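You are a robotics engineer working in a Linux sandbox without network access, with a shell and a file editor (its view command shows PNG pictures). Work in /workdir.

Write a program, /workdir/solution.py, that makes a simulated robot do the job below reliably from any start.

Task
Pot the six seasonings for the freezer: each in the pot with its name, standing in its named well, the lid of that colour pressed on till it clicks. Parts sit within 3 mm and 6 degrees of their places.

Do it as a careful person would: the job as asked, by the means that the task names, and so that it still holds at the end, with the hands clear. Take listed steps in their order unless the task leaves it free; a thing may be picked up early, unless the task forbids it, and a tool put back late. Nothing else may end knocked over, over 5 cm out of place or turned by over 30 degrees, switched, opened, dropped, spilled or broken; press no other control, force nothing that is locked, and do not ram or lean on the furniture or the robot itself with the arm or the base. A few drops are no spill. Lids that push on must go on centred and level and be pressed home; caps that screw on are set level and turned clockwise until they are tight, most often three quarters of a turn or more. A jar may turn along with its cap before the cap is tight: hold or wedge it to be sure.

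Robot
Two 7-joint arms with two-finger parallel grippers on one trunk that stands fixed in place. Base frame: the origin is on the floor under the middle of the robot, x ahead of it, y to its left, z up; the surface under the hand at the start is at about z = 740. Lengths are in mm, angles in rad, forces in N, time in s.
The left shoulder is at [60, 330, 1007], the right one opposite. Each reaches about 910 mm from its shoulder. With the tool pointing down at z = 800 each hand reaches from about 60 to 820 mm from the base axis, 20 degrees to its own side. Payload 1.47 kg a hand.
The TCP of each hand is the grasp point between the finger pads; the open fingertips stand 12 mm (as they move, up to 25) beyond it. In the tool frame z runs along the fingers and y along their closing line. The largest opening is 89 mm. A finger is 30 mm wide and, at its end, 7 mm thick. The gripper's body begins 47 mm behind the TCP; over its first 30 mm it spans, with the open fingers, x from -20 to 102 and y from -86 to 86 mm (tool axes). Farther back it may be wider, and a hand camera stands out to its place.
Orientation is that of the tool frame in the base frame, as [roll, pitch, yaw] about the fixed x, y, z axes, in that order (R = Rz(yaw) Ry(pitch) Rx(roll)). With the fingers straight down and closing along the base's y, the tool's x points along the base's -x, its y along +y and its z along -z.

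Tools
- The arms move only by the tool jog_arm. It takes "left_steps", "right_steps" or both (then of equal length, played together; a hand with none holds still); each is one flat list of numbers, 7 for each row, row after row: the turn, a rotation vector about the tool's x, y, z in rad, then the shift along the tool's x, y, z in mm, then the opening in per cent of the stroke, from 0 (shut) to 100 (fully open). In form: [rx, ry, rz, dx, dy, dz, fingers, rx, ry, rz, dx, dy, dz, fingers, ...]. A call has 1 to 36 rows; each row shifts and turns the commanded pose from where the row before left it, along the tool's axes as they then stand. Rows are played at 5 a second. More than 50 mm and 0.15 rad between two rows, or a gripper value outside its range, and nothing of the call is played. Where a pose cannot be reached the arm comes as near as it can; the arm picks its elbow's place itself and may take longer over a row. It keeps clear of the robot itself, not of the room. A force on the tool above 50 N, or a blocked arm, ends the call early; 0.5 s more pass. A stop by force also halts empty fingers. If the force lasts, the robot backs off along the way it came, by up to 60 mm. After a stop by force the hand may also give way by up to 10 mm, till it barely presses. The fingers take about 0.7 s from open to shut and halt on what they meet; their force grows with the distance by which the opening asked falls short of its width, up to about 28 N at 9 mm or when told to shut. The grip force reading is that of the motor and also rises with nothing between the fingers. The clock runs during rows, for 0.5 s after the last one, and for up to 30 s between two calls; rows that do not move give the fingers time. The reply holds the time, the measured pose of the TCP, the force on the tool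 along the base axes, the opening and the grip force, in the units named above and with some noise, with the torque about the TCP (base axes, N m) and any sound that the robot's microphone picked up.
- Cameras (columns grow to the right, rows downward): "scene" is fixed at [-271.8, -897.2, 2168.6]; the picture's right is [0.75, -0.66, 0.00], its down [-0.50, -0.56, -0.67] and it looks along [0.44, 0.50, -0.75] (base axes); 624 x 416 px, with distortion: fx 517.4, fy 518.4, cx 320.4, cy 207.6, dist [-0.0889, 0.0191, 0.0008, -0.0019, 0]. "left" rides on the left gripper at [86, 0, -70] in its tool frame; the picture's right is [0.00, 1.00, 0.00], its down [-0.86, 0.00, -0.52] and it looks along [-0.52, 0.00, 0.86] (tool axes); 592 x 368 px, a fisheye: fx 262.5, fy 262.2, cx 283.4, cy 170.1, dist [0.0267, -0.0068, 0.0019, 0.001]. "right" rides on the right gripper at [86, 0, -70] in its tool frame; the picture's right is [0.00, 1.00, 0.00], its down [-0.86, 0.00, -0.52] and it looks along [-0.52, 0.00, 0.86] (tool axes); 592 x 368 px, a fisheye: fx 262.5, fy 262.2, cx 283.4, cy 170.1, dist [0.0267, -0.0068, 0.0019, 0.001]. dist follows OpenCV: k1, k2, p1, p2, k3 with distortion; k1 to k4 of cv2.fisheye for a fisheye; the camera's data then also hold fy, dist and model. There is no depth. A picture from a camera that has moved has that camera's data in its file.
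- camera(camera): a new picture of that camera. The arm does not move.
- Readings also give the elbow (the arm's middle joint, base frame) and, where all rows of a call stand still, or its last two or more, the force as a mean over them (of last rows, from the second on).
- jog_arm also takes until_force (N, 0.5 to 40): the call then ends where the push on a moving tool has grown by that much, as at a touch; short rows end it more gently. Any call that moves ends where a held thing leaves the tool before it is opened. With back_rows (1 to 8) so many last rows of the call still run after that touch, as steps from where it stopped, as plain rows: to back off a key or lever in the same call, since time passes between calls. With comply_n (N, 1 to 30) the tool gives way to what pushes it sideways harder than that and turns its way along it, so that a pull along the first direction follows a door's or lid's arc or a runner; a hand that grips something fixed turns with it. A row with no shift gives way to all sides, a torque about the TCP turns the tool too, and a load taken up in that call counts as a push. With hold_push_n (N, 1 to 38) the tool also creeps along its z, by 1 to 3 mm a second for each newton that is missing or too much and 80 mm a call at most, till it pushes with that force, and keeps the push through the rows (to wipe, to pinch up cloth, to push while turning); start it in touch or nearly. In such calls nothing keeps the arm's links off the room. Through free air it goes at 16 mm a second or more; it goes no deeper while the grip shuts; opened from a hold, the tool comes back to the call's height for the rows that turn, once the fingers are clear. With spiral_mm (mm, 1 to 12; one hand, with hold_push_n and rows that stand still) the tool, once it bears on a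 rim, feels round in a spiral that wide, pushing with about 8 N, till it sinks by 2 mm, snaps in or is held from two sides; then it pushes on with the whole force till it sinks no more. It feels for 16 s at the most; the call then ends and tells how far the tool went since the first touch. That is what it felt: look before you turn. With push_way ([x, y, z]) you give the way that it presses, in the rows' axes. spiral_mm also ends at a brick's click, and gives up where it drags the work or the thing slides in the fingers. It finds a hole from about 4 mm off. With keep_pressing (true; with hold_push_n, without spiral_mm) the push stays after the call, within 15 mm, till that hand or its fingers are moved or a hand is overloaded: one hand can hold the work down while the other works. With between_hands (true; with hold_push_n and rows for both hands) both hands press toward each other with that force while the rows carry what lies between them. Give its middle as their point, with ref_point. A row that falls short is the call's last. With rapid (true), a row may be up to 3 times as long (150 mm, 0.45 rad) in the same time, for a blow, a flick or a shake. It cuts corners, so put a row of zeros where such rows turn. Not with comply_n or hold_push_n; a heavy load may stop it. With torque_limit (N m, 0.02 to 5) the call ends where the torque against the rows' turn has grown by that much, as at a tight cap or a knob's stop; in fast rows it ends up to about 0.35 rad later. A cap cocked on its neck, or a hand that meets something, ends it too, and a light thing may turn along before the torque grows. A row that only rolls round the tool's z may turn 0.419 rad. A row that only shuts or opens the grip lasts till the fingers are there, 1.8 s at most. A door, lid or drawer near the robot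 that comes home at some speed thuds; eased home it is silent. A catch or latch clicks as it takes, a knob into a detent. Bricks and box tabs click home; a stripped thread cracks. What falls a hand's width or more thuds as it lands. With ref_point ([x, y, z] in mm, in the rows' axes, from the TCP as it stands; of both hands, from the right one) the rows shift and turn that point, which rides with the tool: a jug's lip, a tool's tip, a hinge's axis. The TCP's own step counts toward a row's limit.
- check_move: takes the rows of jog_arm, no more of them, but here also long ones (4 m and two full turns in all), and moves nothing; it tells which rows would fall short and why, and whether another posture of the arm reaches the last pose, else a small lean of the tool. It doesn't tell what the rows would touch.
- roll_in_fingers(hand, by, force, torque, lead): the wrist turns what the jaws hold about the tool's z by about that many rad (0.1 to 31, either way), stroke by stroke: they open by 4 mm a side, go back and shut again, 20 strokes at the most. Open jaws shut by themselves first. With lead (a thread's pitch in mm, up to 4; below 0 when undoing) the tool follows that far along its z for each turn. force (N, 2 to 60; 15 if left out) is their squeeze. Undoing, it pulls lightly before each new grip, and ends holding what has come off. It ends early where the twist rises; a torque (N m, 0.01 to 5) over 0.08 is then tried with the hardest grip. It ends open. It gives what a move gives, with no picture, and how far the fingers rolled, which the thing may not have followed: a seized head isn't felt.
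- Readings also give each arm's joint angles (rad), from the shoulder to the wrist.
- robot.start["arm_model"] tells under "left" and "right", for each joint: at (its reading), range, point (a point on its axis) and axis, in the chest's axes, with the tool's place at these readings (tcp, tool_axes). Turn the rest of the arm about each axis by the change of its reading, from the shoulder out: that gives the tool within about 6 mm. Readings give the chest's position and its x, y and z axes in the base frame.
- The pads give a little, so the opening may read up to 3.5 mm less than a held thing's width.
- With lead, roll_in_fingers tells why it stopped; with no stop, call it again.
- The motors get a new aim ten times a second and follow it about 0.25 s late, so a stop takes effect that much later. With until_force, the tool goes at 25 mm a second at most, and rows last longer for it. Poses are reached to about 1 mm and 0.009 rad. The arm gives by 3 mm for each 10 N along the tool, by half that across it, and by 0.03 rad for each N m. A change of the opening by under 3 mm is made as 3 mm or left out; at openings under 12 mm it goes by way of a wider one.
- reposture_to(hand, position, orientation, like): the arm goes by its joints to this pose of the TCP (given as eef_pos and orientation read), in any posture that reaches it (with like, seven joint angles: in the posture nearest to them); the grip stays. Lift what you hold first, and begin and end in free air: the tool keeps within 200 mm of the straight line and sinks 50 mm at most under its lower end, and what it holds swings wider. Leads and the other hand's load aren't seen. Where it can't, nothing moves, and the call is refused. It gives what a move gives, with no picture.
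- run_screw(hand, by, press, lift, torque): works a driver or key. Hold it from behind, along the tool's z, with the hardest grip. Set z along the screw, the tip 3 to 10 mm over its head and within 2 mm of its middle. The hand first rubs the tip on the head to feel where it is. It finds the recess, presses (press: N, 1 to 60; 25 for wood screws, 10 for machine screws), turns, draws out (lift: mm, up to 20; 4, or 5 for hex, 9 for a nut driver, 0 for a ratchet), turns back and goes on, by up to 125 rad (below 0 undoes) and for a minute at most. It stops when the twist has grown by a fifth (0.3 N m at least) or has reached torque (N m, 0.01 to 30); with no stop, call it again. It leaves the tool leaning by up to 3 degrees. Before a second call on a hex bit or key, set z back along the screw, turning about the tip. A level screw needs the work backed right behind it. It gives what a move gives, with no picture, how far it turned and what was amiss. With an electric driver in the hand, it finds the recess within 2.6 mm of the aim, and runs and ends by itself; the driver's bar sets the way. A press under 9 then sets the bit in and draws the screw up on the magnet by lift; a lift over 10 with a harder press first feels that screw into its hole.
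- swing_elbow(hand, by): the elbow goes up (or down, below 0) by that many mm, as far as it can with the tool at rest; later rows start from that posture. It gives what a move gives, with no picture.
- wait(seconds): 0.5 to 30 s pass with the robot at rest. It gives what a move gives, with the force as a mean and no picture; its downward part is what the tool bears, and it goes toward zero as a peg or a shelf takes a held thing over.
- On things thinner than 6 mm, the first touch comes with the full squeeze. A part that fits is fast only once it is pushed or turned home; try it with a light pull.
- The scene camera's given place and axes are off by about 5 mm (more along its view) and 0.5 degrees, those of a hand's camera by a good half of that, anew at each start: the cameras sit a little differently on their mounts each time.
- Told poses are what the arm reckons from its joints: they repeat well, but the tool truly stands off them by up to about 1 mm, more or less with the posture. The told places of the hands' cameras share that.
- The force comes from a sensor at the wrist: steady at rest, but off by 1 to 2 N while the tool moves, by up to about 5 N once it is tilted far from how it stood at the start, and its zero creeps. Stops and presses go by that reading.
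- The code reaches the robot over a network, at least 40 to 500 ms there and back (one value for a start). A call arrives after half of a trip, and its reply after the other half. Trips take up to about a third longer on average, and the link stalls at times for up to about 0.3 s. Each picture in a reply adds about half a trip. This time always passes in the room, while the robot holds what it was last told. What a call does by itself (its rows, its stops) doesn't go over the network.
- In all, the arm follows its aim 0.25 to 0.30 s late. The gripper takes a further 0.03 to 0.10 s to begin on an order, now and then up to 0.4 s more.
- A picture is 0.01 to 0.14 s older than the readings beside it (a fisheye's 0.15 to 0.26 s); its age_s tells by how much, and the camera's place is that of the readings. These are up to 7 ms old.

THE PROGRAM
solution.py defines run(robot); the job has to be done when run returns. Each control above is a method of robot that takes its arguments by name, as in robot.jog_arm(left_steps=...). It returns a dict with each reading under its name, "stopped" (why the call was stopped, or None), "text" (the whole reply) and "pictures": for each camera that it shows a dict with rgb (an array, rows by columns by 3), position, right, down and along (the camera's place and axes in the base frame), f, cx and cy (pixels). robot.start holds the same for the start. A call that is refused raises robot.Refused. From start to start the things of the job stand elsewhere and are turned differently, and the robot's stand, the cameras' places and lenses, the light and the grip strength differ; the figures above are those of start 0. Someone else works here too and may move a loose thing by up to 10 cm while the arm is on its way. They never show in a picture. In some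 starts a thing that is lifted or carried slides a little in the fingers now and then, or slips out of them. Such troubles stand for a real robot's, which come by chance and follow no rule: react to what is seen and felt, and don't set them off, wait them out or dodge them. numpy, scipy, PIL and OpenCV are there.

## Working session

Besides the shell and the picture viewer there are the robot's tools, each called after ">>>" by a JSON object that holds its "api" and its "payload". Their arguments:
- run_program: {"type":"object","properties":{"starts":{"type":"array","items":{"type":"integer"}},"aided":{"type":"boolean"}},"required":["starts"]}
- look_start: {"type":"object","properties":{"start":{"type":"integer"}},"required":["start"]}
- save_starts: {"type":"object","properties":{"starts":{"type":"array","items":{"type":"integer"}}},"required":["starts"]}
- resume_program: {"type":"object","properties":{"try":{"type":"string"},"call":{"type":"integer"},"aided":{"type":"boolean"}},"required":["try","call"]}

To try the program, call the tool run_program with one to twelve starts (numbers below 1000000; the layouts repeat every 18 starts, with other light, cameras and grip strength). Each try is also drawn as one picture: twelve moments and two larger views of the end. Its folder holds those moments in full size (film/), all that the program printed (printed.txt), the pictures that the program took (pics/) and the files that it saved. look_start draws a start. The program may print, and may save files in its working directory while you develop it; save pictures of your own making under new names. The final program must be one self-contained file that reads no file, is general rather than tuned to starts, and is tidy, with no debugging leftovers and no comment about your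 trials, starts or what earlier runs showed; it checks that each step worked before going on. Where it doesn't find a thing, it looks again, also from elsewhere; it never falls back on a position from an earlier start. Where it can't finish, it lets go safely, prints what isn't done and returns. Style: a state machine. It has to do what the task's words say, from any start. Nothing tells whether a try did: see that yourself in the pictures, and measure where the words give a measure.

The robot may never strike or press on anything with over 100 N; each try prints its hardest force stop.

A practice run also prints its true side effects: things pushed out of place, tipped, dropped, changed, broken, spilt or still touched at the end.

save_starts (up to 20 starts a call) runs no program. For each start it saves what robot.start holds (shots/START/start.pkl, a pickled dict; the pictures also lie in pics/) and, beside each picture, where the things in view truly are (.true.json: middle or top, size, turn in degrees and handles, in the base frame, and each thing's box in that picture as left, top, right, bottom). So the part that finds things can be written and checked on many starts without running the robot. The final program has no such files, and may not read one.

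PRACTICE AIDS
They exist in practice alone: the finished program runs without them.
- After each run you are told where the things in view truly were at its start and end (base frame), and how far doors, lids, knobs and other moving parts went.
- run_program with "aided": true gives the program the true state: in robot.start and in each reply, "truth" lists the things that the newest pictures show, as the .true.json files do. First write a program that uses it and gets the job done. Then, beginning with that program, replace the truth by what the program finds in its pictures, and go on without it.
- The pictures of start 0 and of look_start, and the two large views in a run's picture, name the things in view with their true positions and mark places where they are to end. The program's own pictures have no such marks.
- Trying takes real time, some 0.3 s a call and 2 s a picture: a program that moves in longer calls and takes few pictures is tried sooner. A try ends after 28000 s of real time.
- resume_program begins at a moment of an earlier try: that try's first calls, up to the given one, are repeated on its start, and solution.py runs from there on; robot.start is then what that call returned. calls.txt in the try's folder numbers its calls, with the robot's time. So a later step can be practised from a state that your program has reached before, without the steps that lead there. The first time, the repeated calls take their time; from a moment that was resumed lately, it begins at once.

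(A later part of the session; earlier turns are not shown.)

View /workdir/tmp/a.png

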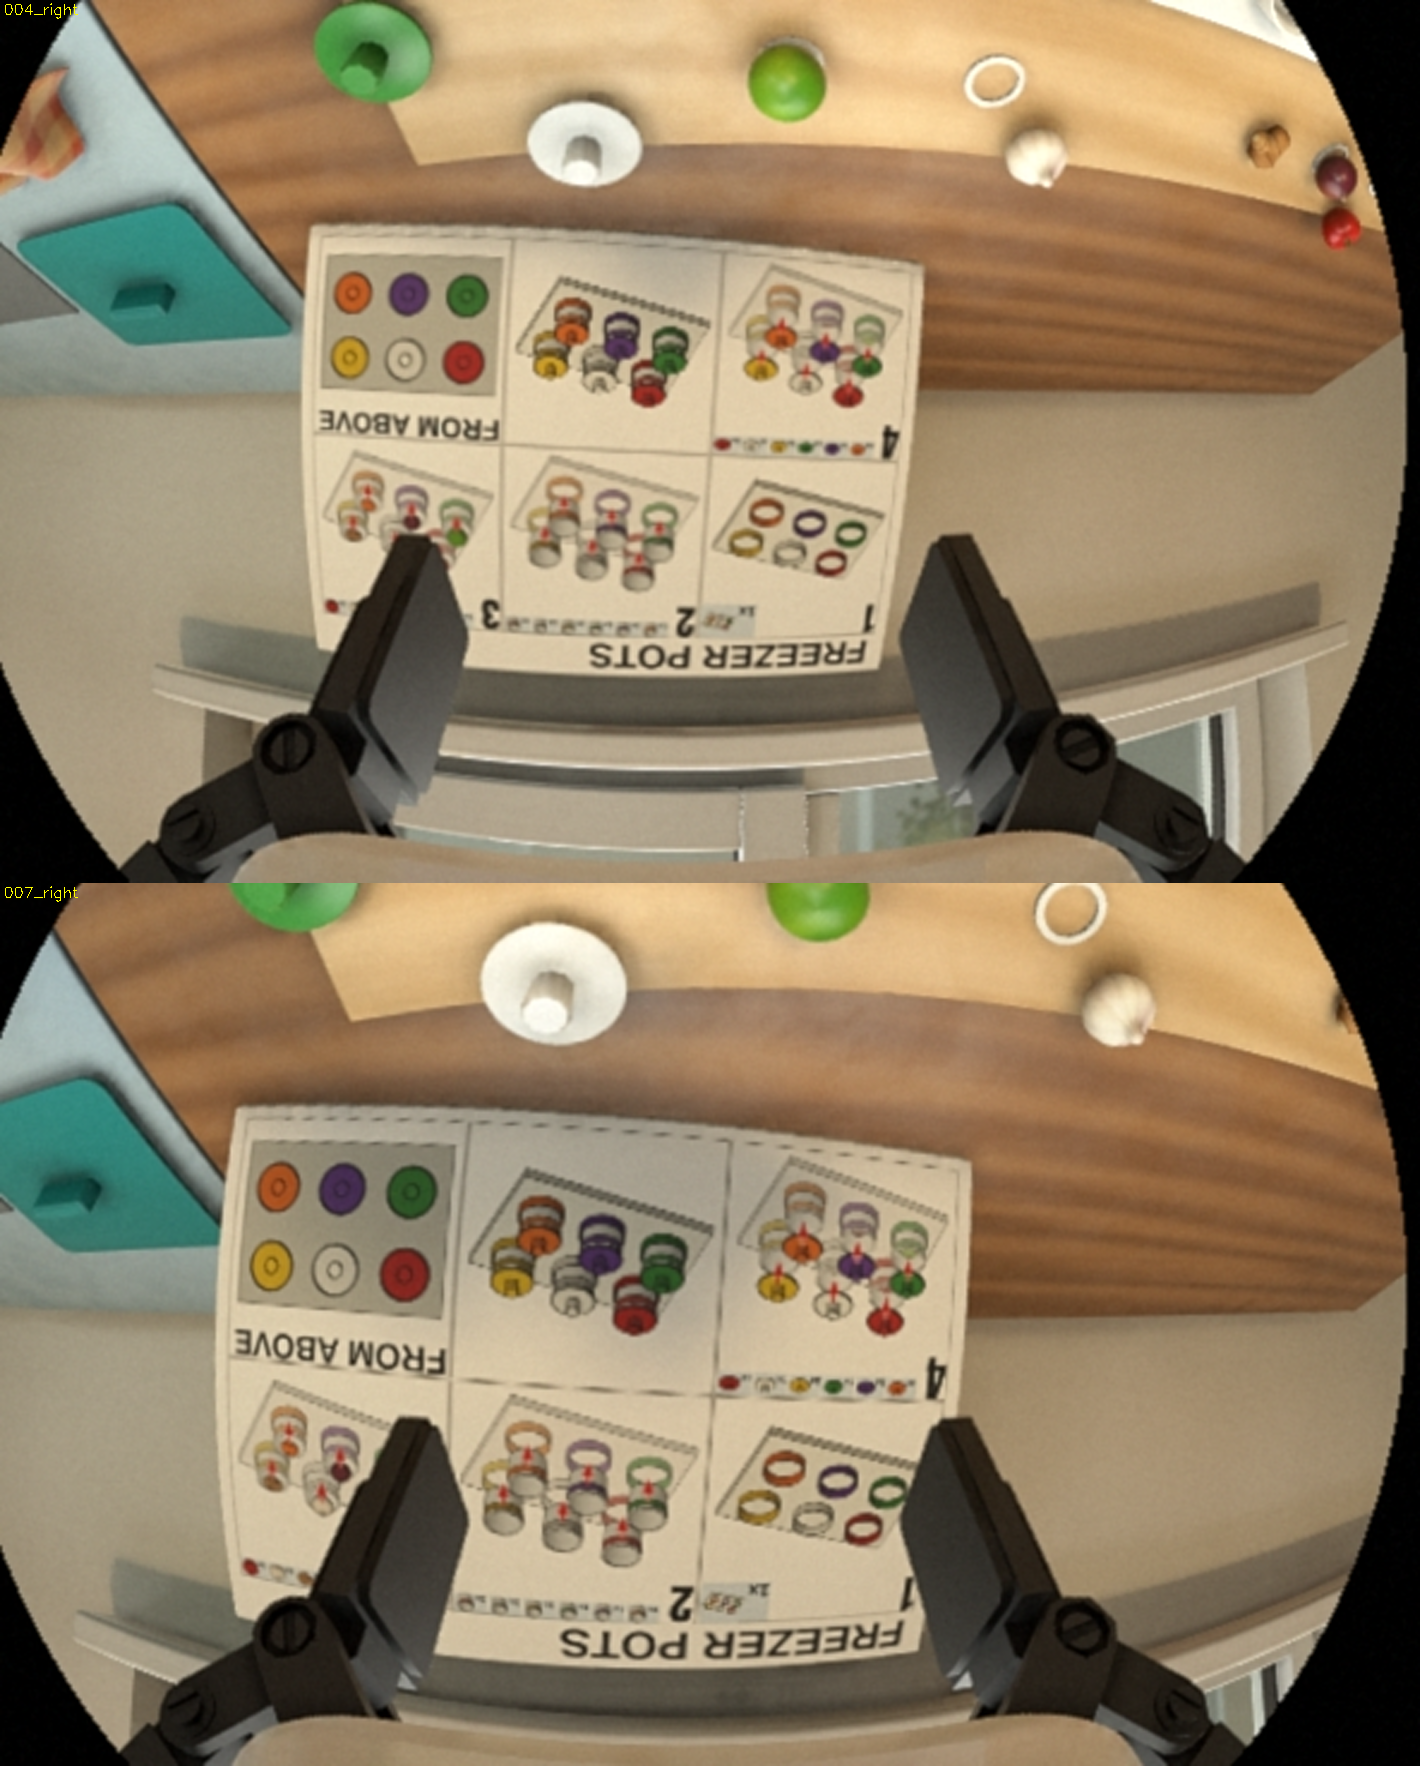

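View /workdir/tmp/b.png

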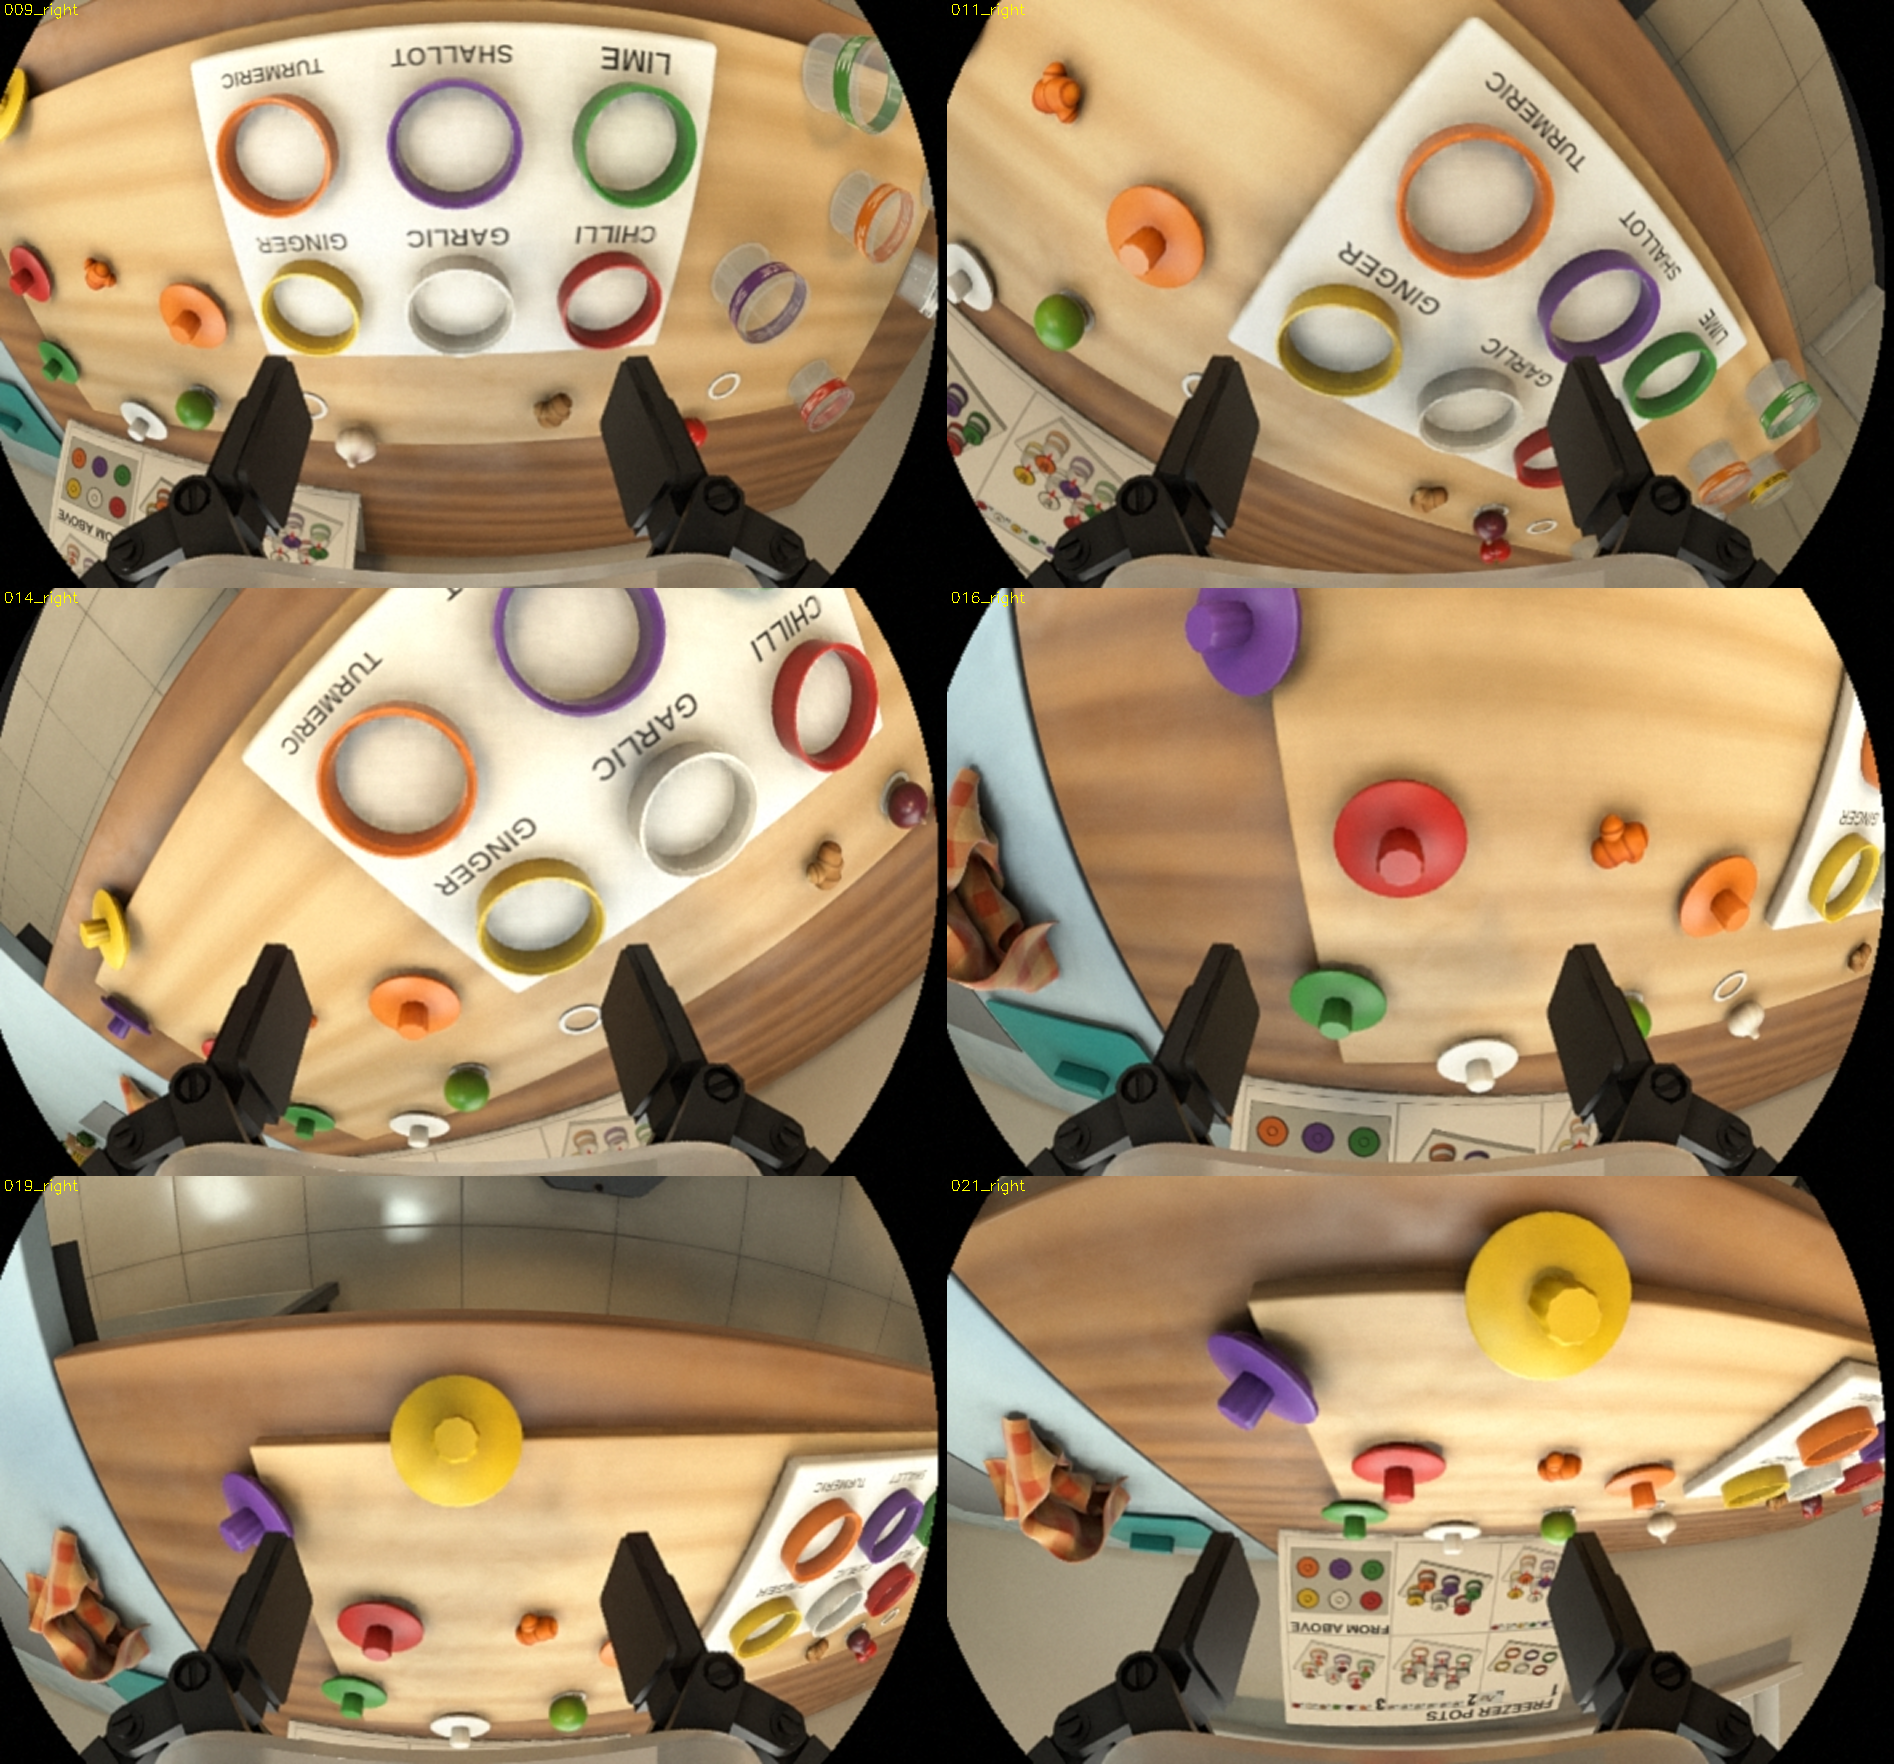

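View /workdir/tmp/c.png

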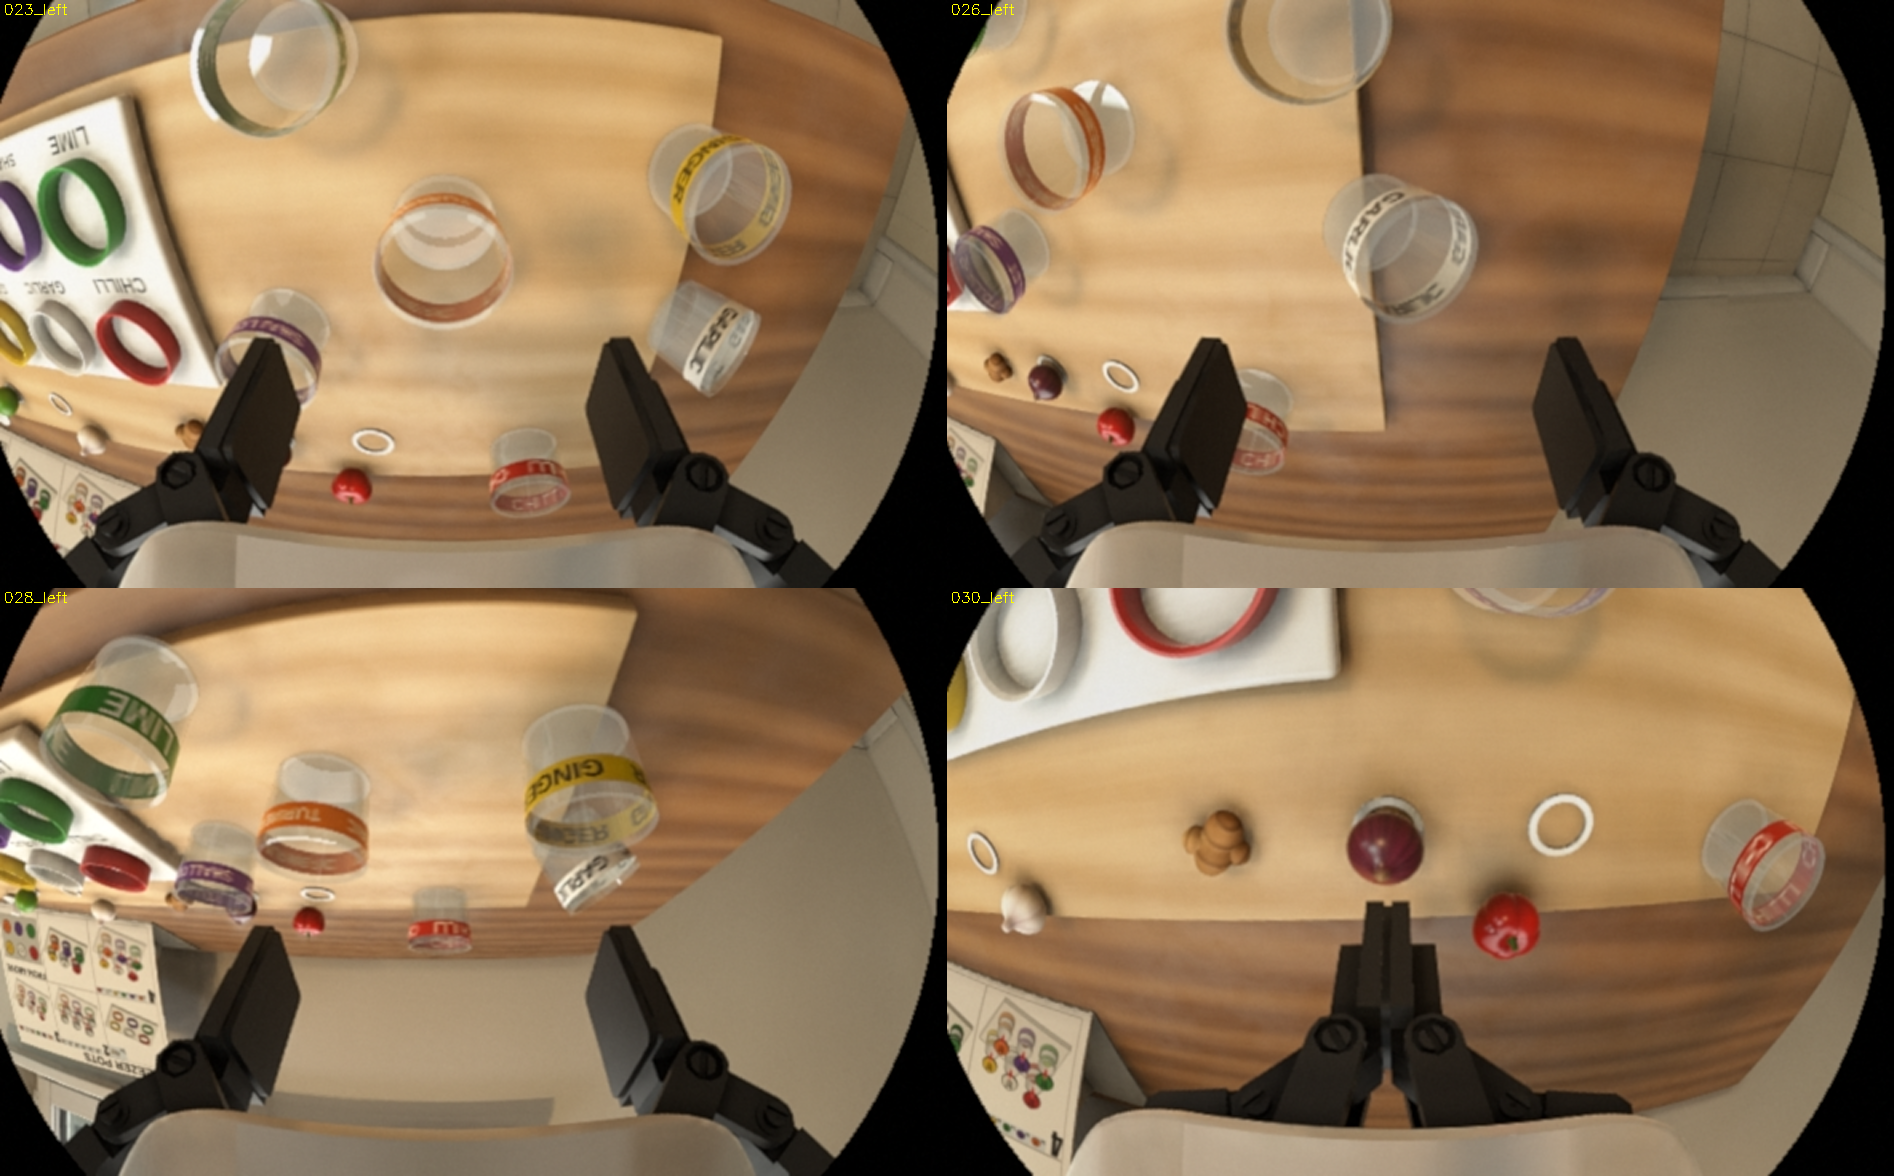

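```bash
cd /workdir; cat > tmp/cam.py <<'EOF'
import json,cv2,numpy as np
from scipy.spatial.transform import Rotation as Rot
class V:
    def __init__(s,f):
        s.j=j=json.load(open(f[:-4]+'.json')); s.rgb=cv2.imread(f)[:,:,::-1].copy()
        s.p=np.array(j['position']); R=np.array([j['right'],j['down'],j['along']]).T
        u,_,vt=np.linalg.svd(R); s.R=u@vt
    def proj(s,P,d=None):
        p,R=s.p,s.R
        if d is not None: p=p+R@d[:3]; R=R@Rot.from_rotvec(d[3:6]).as_matrix()
        q=(P-p)@R; r=np.hypot(q[...,0],q[...,1])+1e-9; t=np.arctan2(r,q[...,2]); k=s.j['dist']; t2=t*t
        td=t*(1+t2*(k[0]+t2*(k[1]+t2*(k[2]+t2*k[3]))))
        return np.stack([s.j['f']*td*q[...,0]/r+s.j['cx'],s.j['fy']*td*q[...,1]/r+s.j['cy']],-1)
    def rect(s,x0,x1,y0,y1,z,res):
        X,Y=np.meshgrid(np.arange(x1,x0,-res),np.arange(y1,y0,-res),indexing='ij')
        uv=s.proj(np.stack([X,Y,0*X+z],-1)).astype(np.float32)
        return cv2.remap(s.rgb,uv[...,0],uv[...,1],cv2.INTER_CUBIC)
EOF
cat runs/002_start0/pics/009_right.json; echo
python3 - <<'EOF'
import sys; sys.path.insert(0,'tmp')
from cam import *
v=V('runs/002_start0/pics/009_right.png')
im=v.rect(370,600,-110,200,784,0.2)[:,:,::-1].copy()
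for x in range(380,600,20): cv2.line(im,(0,int((600-x)*5)),(30,int((600-x)*5)),(255,0,0),1); cv2.putText(im,str(x),(30,int((600-x)*5)),0,0.5,(255,0,0))
for y in range(-100,200,20): cv2.line(im,(int((200-y)*5),0),(int((200-y)*5),30),(255,0,0),1); cv2.putText(im,str(y),(int((200-y)*5),45),0,0.5,(255,0,0))
cv2.imwrite('tmp/a.png',im)
P='runs/002_start0/pics/'
cr=[('028_left',10,20,140,150),('028_left',310,60,440,190),('023_left',215,90,345,220),('026_left',220,90,350,220),('016_right',225,100,345,220),('021_right',310,10,440,140),('021_right',140,80,250,190),('021_right',230,140,320,230)]
ims=[cv2.resize(cv2.imread(P+n+'.png')[y0:y1,x0:x1],(470,470),interpolation=cv2.INTER_CUBIC) for n,x0,y0,x1,y1 in cr]
cv2.imwrite('tmp/b.png',np.vstack([np.hstack(ims[:4]),np.hstack(ims[4:])]))
EOF
```

```text
{"position": [397.9, 42.7, 970.3], "right": [-0.0015, 1.0, -0.0034], "down": [0.8546, 0.0031, 0.5193], "along": [0.5193, -0.0022, -0.8546], "f": 262.5, "cx": 283.4, "cy": 170.1, "fy": 262.2, "dist": [0.0267, -0.0068, 0.0019, 0.001], "model": "fisheye", "age_s": 0.192}
```

View /workdir/tmp/a.png

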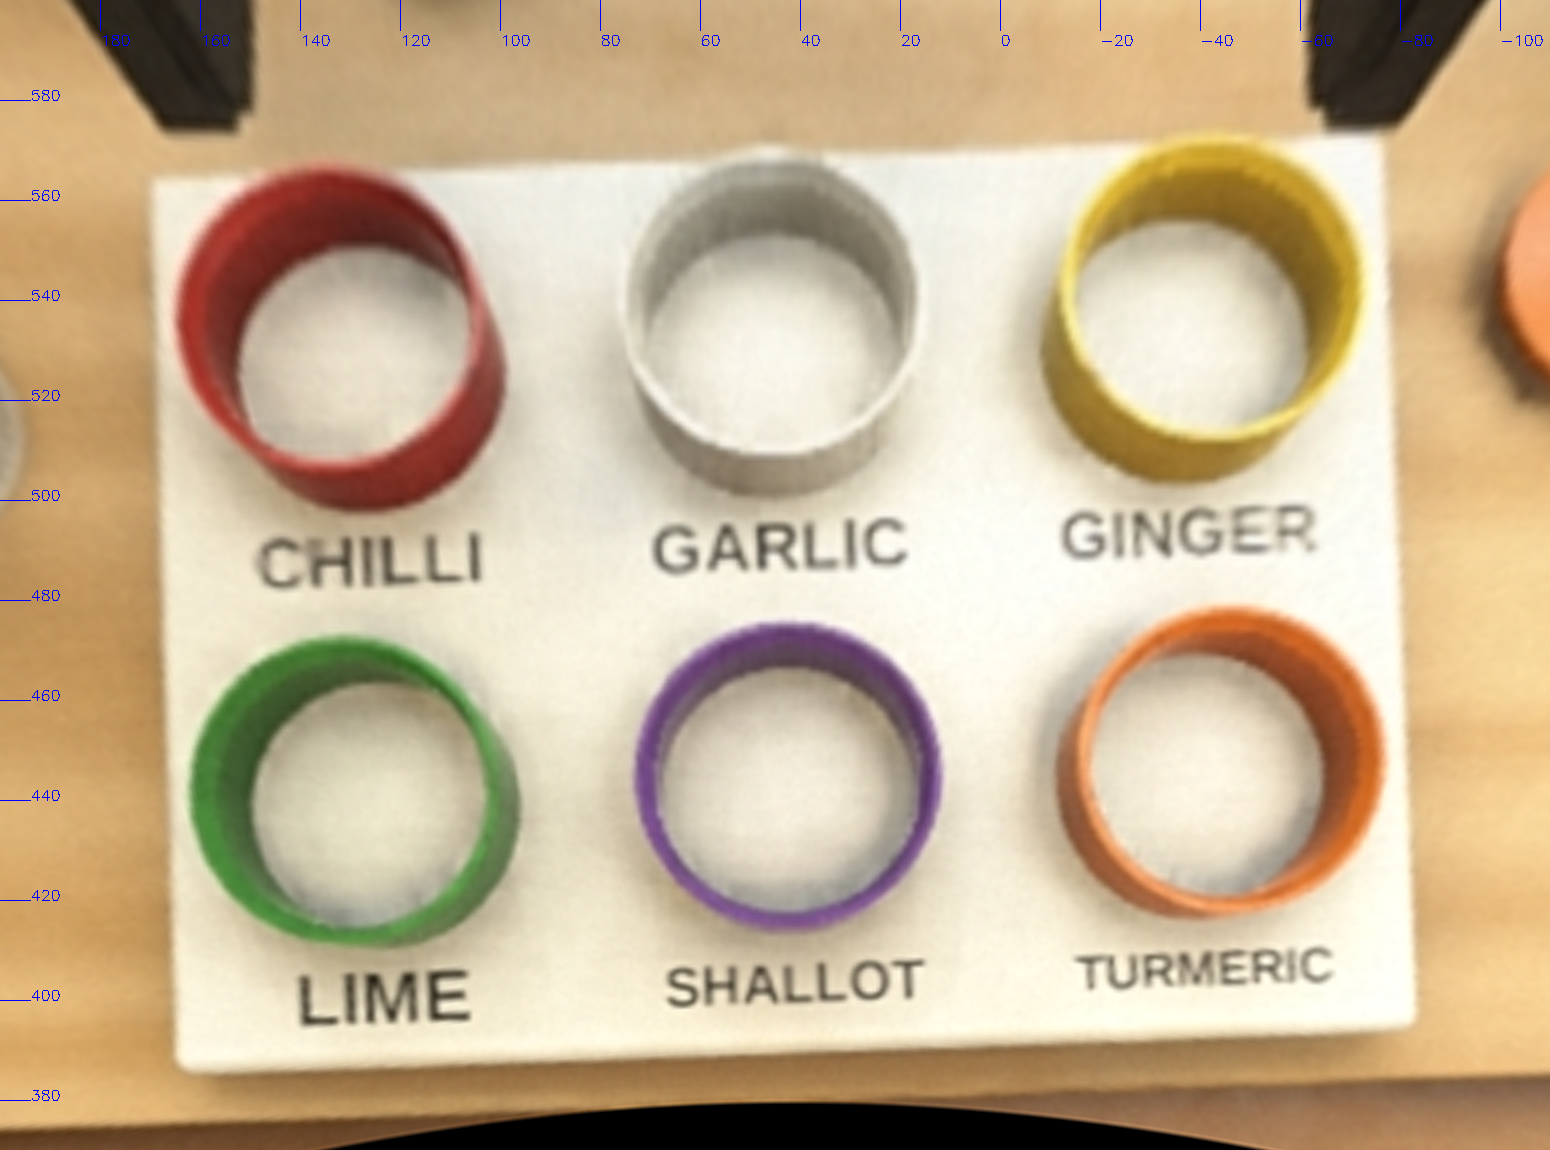

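View /workdir/tmp/b.png

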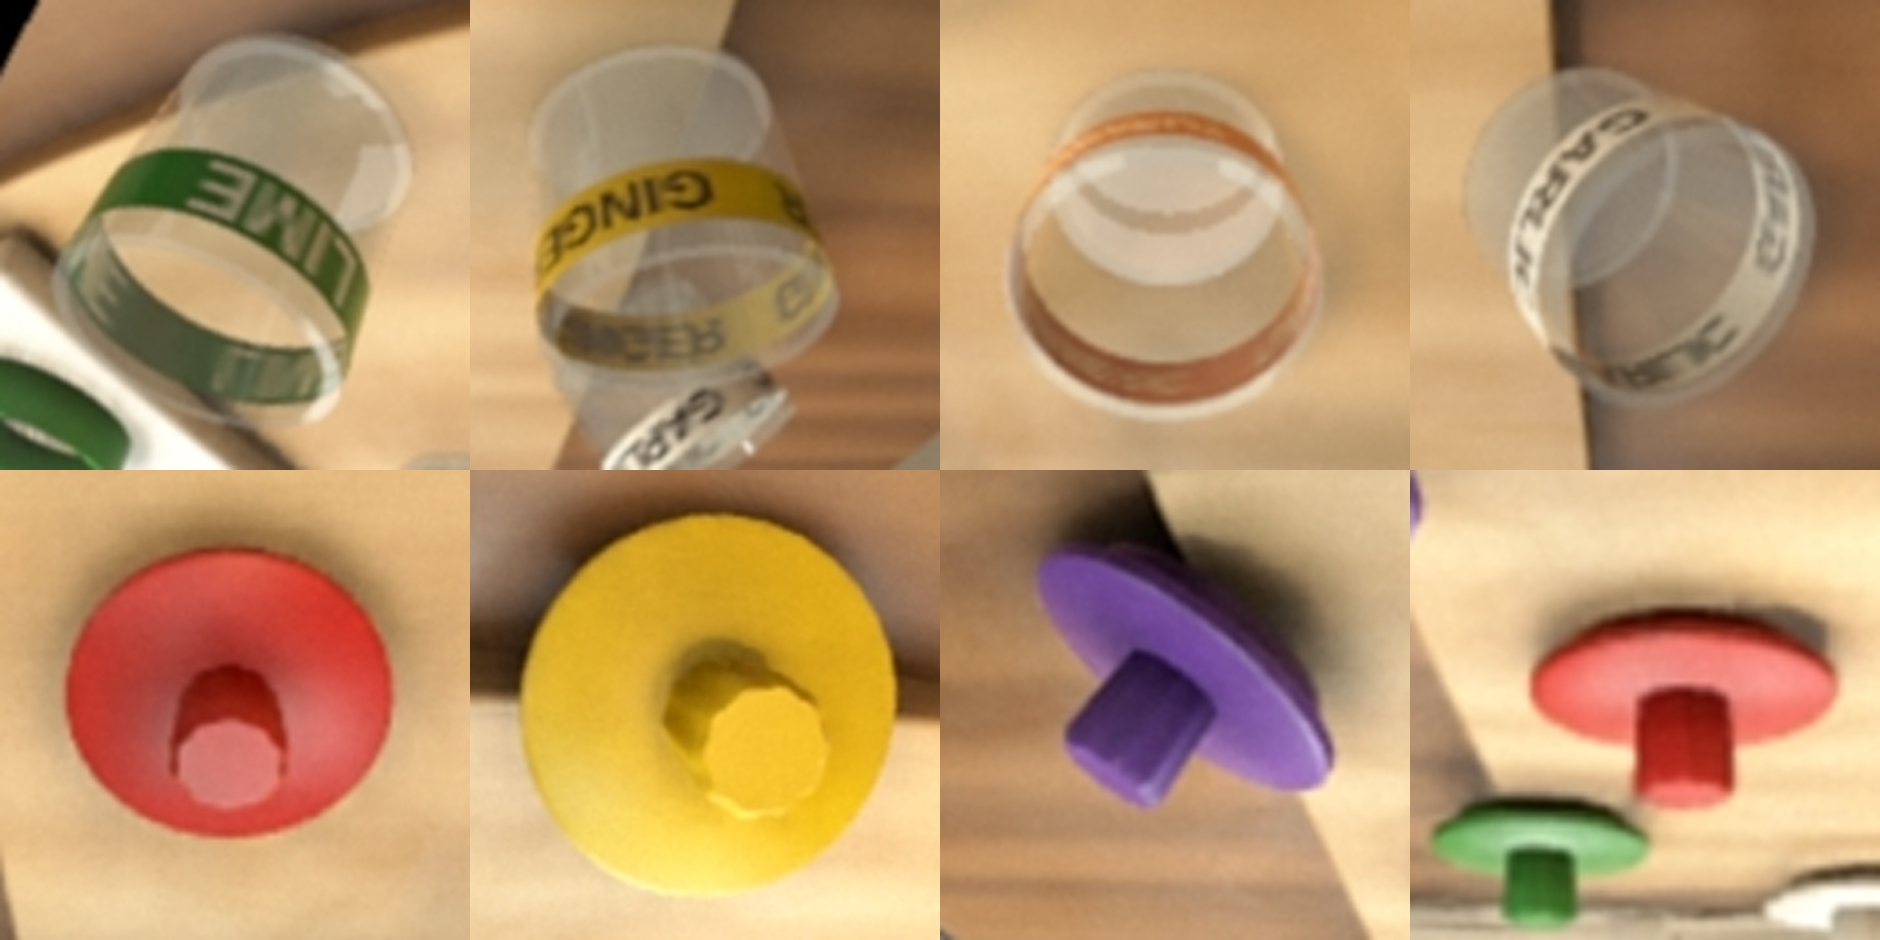

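```bash
cd /workdir; cat > tmp/fit0.py <<'EOF'
import sys; sys.path.insert(0,'/workdir/tmp')
from cam import *
from scipy.optimize import least_squares
from scipy.ndimage import map_coordinates
def grads(v):
    im=cv2.GaussianBlur(v.rgb.astype(np.float32),(0,0),0.6)
    v.gx=cv2.Sobel(im,cv2.CV_32F,1,0,ksize=3)/8; v.gy=cv2.Sobel(im,cv2.CV_32F,0,1,ksize=3)/8
def samp(img,uv):
    sh=uv.shape[:-1]; m=uv.reshape(-1,uv.shape[-2],2).astype(np.float32)
    return cv2.remap(img,m,None,cv2.INTER_CUBIC).reshape(sh+(-1,))
def search(v,uv,n,reach):
    s=np.arange(-reach,reach+.01,0.25)
    q=uv[:,None]+n[:,None]*s[None,:,None]
    g=np.linalg.norm(samp(v.gx,q)*n[:,None,0:1]+samp(v.gy,q)*n[:,None,1:2],axis=-1)
    k=g.argmax(1); ok=(k>0)&(k<len(s)-1)&(g.max(1)>5)&(uv[:,0]>3)&(uv[:,0]<588)&(uv[:,1]>3)&(uv[:,1]<210)
    return q[np.arange(len(q)),k],ok
def icp(model,x,views,reaches,sig,cam=None):
    x0=x.copy()
    for reach in reaches:
        M=[]
        for v in views:
            P,T,vis=model(x,v); d=cam(x,v) if cam else None
            uv=v.proj(P,d); t=v.proj(P+T*.1,d)-uv; t/=np.linalg.norm(t,axis=1,keepdims=True); n=np.stack([t[:,1],-t[:,0]],1)
            q,ok=search(v,uv,n,reach); ok&=vis; M.append((q[ok],n[ok],ok))
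        def res(x):
            return np.concatenate([((v.proj(model(x,v)[0][ok],cam(x,v) if cam else None)-q)*n).sum(1) for v,(q,n,ok) in zip(views,M)]+[(x-x0)/sig*0.3])
        r=least_squares(res,x,loss='cauchy',f_scale=max(0.3,reach/6),x_scale=np.minimum(sig,1)); x=r.x
    print('n',len(r.fun),'med',np.median(np.abs(r.fun)))
    return x
def draw(model,x,v,cam=None,k=3):
    im=cv2.resize(v.rgb[:,:,::-1],None,fx=k,fy=k,interpolation=cv2.INTER_CUBIC)
    P,T,vis=model(x,v)
    for u in v.proj(P[vis],cam(x,v) if cam else None): cv2.circle(im,tuple(int(round((c+.5)*k-.5)) for c in u),1,(255,255,0),-1)
    return im
A=np.linspace(0,2*np.pi,48,endpoint=False); E=np.stack([np.cos(A),np.sin(A),0*A],1); TT=np.stack([-np.sin(A),np.cos(A),0*A],1)
def rack(x,v):
    cx,cy,yaw,zt,zb,px,py,ro,ri,rob,rib=x[:11]; c,s=np.cos(yaw),np.sin(yaw)
    P=[];vis=[]
    for i in(-1,1):
        for j in(-1,0,1):
            if (i,j)==(1,0): continue
            o=np.array([cx+c*i*px/2-s*j*py,cy+s*i*px/2+c*j*py,0])
            def through(Q,z): return np.linalg.norm((Q+(v.p-Q)*((z-Q[:,2])/(v.p[2]-Q[:,2]))[:,None]-o)[:,:2],axis=1)
            def down(Q,z): return through(Q,z)
            Q=o+E*ro+[0,0,zt]; P.append(Q); vis.append(down(Q,zb)>rob+1.5)
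            Q=o+E*rob+[0,0,zb]; P.append(Q); vis.append(through(Q,zt)>ro+1.5); vis[-1]&=((v.p-Q)*E).sum(1)>0; vis[-2]&=((v.p-Q)*E).sum(1)<0
            Q=o+E*ri+[0,0,zt]; P.append(Q); vis.append(down(Q,zb)<rib-1.5)
            Q=o+E*rib+[0,0,zb]; P.append(Q); vis.append(through(Q,zt)<ri-1.5)
    return np.concatenate(P),np.tile(TT,(len(P),1)),np.concatenate(vis)
if __name__=='__main__':
    D='runs/002_start0/pics/'
    vs=[V(D+n+'.png') for n in('009_right','011_right','014_right','000_right','021_right','016_right')]
    for v in vs: grads(v)
    x=np.array([492,44.2,0.035,784,764,94,88,30.5,27.5,30.5,26.5,0,0,0,0,0,0.]); sig=np.array([50,50,1,10,10,10,10,5,5,5,5,5,5,5,.02,.02,.02])
    cam=lambda x,v:x[11:17]
    x=icp(rack,x,vs,[7,6,5,4,3,2,2,1.5],sig,cam); np.set_printoptions(precision=3,suppress=True); print(x)
    cv2.imwrite('tmp/a.png',np.vstack([draw(rack,x,v,cam)[:750] for v in vs[:2]]))
EOF
python3 tmp/fit0.py
```

```text
n 1398 med 0.24875384815653248
[490.479  41.792   0.037 783.208 767.704  93.966  88.451  30.018  30.12
  30.698  26.59   -1.974  -3.484   0.519  -0.006   0.     -0.005]
```

View /workdir/tmp/a.png

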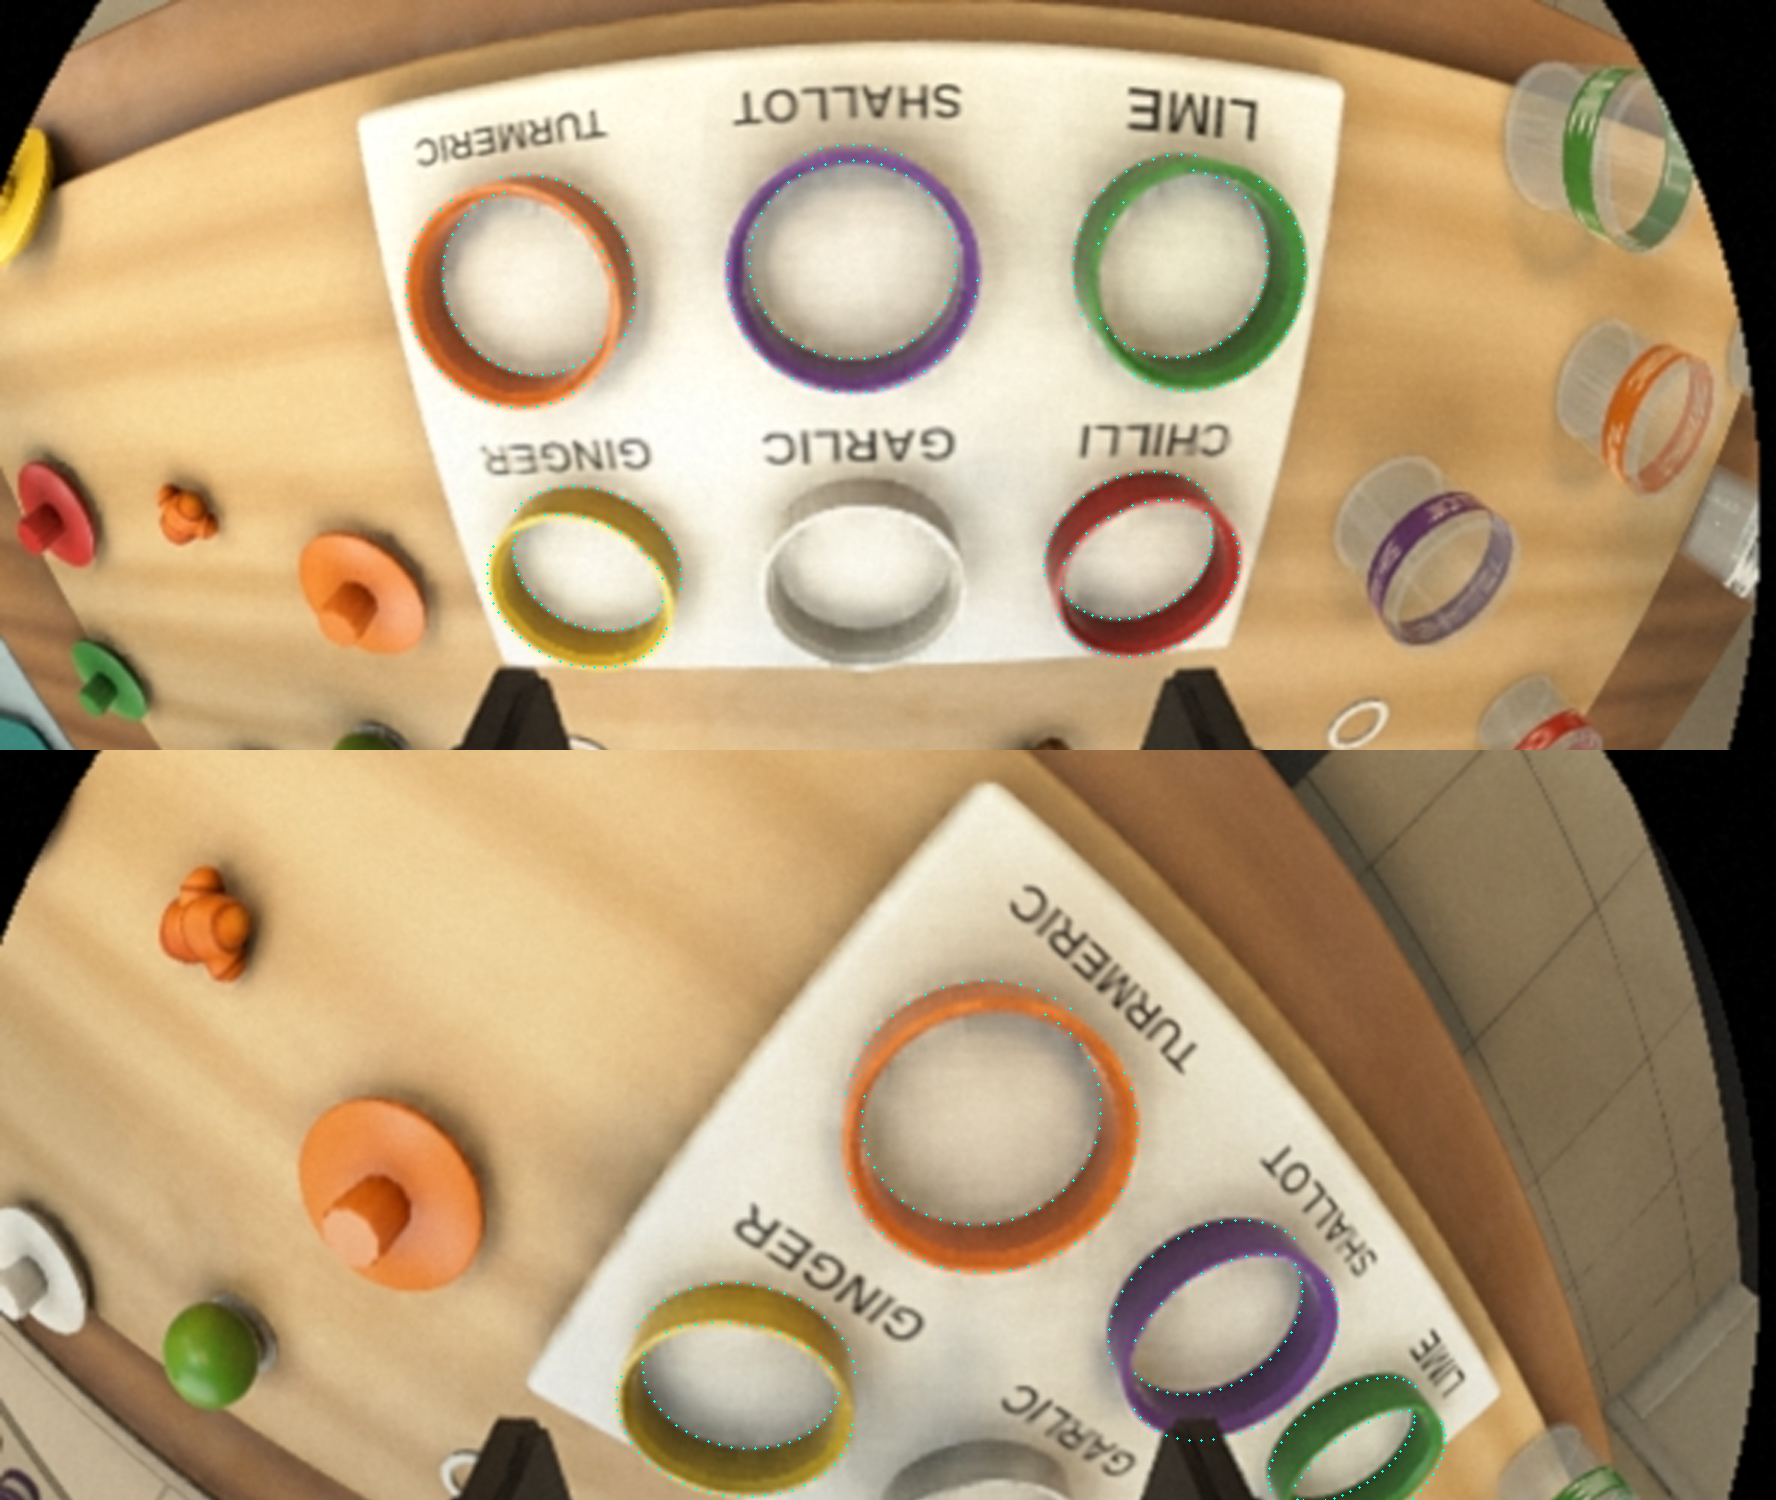

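```bash
cd /workdir; cat > tmp/exp_base.py <<'EOF'
import numpy as np, pickle, time
from scipy.spatial.transform import Rotation as Rot

def tool(yaw=0.0, pitch=0.0):
    return Rot.from_euler('z', yaw).as_matrix() @ Rot.from_euler('y', pitch).as_matrix() @ np.diag([-1.0, 1.0, -1.0])

class Arm:
    def __init__(s, robot):
        s.robot = robot; s.r = robot.start; s.grip = {'left': 100, 'right': 100}; s.log = []
    def pose(s, h):
        return np.array(s.r[h + '_eef_pos'], float), Rot.from_euler('xyz', s.r[h + '_orientation']).as_matrix()
    def show(s, h, tag):
        r = s.r
        extra = [l for l in r['text'].split('\n') if not l.startswith(('left', 'right', 'chest', 't:'))]
        print(tag, h, 't', r['t'], r[h + '_eef_pos'], r[h+'_orientation'], 'F', r[h + '_contact_force'], 'T', r[h + '_torque'], 'w', r[h + '_width'], r[h + '_grip_force'], r['stopped'], extra)
    def go(s, h, p, R, grip=None, step=40, **kw):
        p0, R0 = s.pose(h); p = np.array(p, float)
        if grip is not None: s.grip[h] = grip
        w = Rot.from_matrix(R0.T @ R).as_rotvec()
        n = int(max(1, np.ceil(np.linalg.norm(p - p0) / step), np.ceil(np.linalg.norm(w) / 0.14)))
        rows = []
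        for i in range(n):
            Ri = R0 @ Rot.from_rotvec(w * i / n).as_matrix()
            rows += list(w / n) + list(Ri.T @ (p - p0) / n) + [s.grip[h]]
        s.r = s.robot.jog_arm(**{h + '_steps': [float(v) for v in rows]}, **kw)
        s.show(h, 'go %s' % np.round(p, 1))
    def fingers(s, h, g, n=2, **kw):
        s.grip[h] = g
        s.r = s.robot.jog_arm(**{h + '_steps': [0, 0, 0, 0, 0, 0, g] * n}, **kw)
        s.show(h, 'fingers')
    def look(s, h):
        r = s.robot.camera(camera=h)
        print('look', h, [(t['name'], t['centre'], t['tilt']) for t in r.get('truth', []) if t['name'] in getattr(s, 'watch', [])])
        return r
EOF
cat tmp/exp_base.py > solution.py; cat >> solution.py <<'EOF'
def run(robot):
    a = Arm(robot); D = tool(); a.watch = ['chilli pot', 'bonnet chilli', 'red lid']
    W = np.array([534.2, 132.5, 0])
    up = lambda z: W + [0, 0, z]
    a.go('right', [434, -250, 1000], D)
    a.go('left', [651, 393, 860], D); a.look('left')
    a.go('left', [651, 393, 797], D, step=20); a.look('left')
    a.fingers('left', 0); a.look('left')
    a.go('left', [651, 393, 880], D); a.look('left')
    a.go('left', [651, 393, 930], tool(0, -0.5)); a.look('left')
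    a.go('left', [520, 60, 930], tool(0, -0.7))
    a.go('right', [500, -110, 950], tool(0.6, -0.5)); a.look('right'); a.look('scene')
    a.go('right', [434, -250, 1000], D)
    a.go('left', up(880), D)
    a.go('left', up(840), D); a.look('left')
    a.go('left', up(800), D, step=5, until_force=5); a.look('left')
    a.fingers('left', 76)
    a.go('left', a.pose('left')[0] + [0, 0, 60], D); a.look('left')
    a.go('left', [693, 255, 860], D, grip=65); a.look('left')
    a.go('left', [693, 255, 785], D, step=20); a.look('left')
    a.fingers('left', 0); a.look('left')
    a.go('left', [693, 255, 880], D); a.look('left')
    a.go('left', up(880), D); a.look('left')
    a.go('left', up(846), D, step=5, until_force=4); a.look('left')
    a.fingers('left', 50); a.look('left')
    a.go('left', up(900), D); a.look('left')
    a.go('left', [450, 350, 950], D)
    a.go('right', [528, -335, 850], D, grip=50); a.look('right')
    a.go('right', [528, -335, 795], D, step=20); a.look('right')
    a.go('right', [528, -335, 775], D, step=4, until_force=4); a.look('right')
    a.go('right', a.pose('right')[0] + [0, 0, 2], D)
    a.fingers('right', 0); a.look('right')
    a.go('right', [528, -335, 890], D); a.look('right')
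    a.go('right', up(890), D); a.look('right')
    a.go('right', up(862), D); a.look('right')
    a.go('right', up(835), D, step=3, until_force=4); a.look('right')
    for f in (8, 14, 20, 26, 32):
        a.fingers('right', 0, n=5, hold_push_n=f); a.look('right')
    a.fingers('right', 40)
    a.go('right', up(900), D); a.look('right')
    a.go('right', up(870) - [90, 0, 0], tool(0, -0.6)); a.look('right')
EOF
```

```text
(no output)
```

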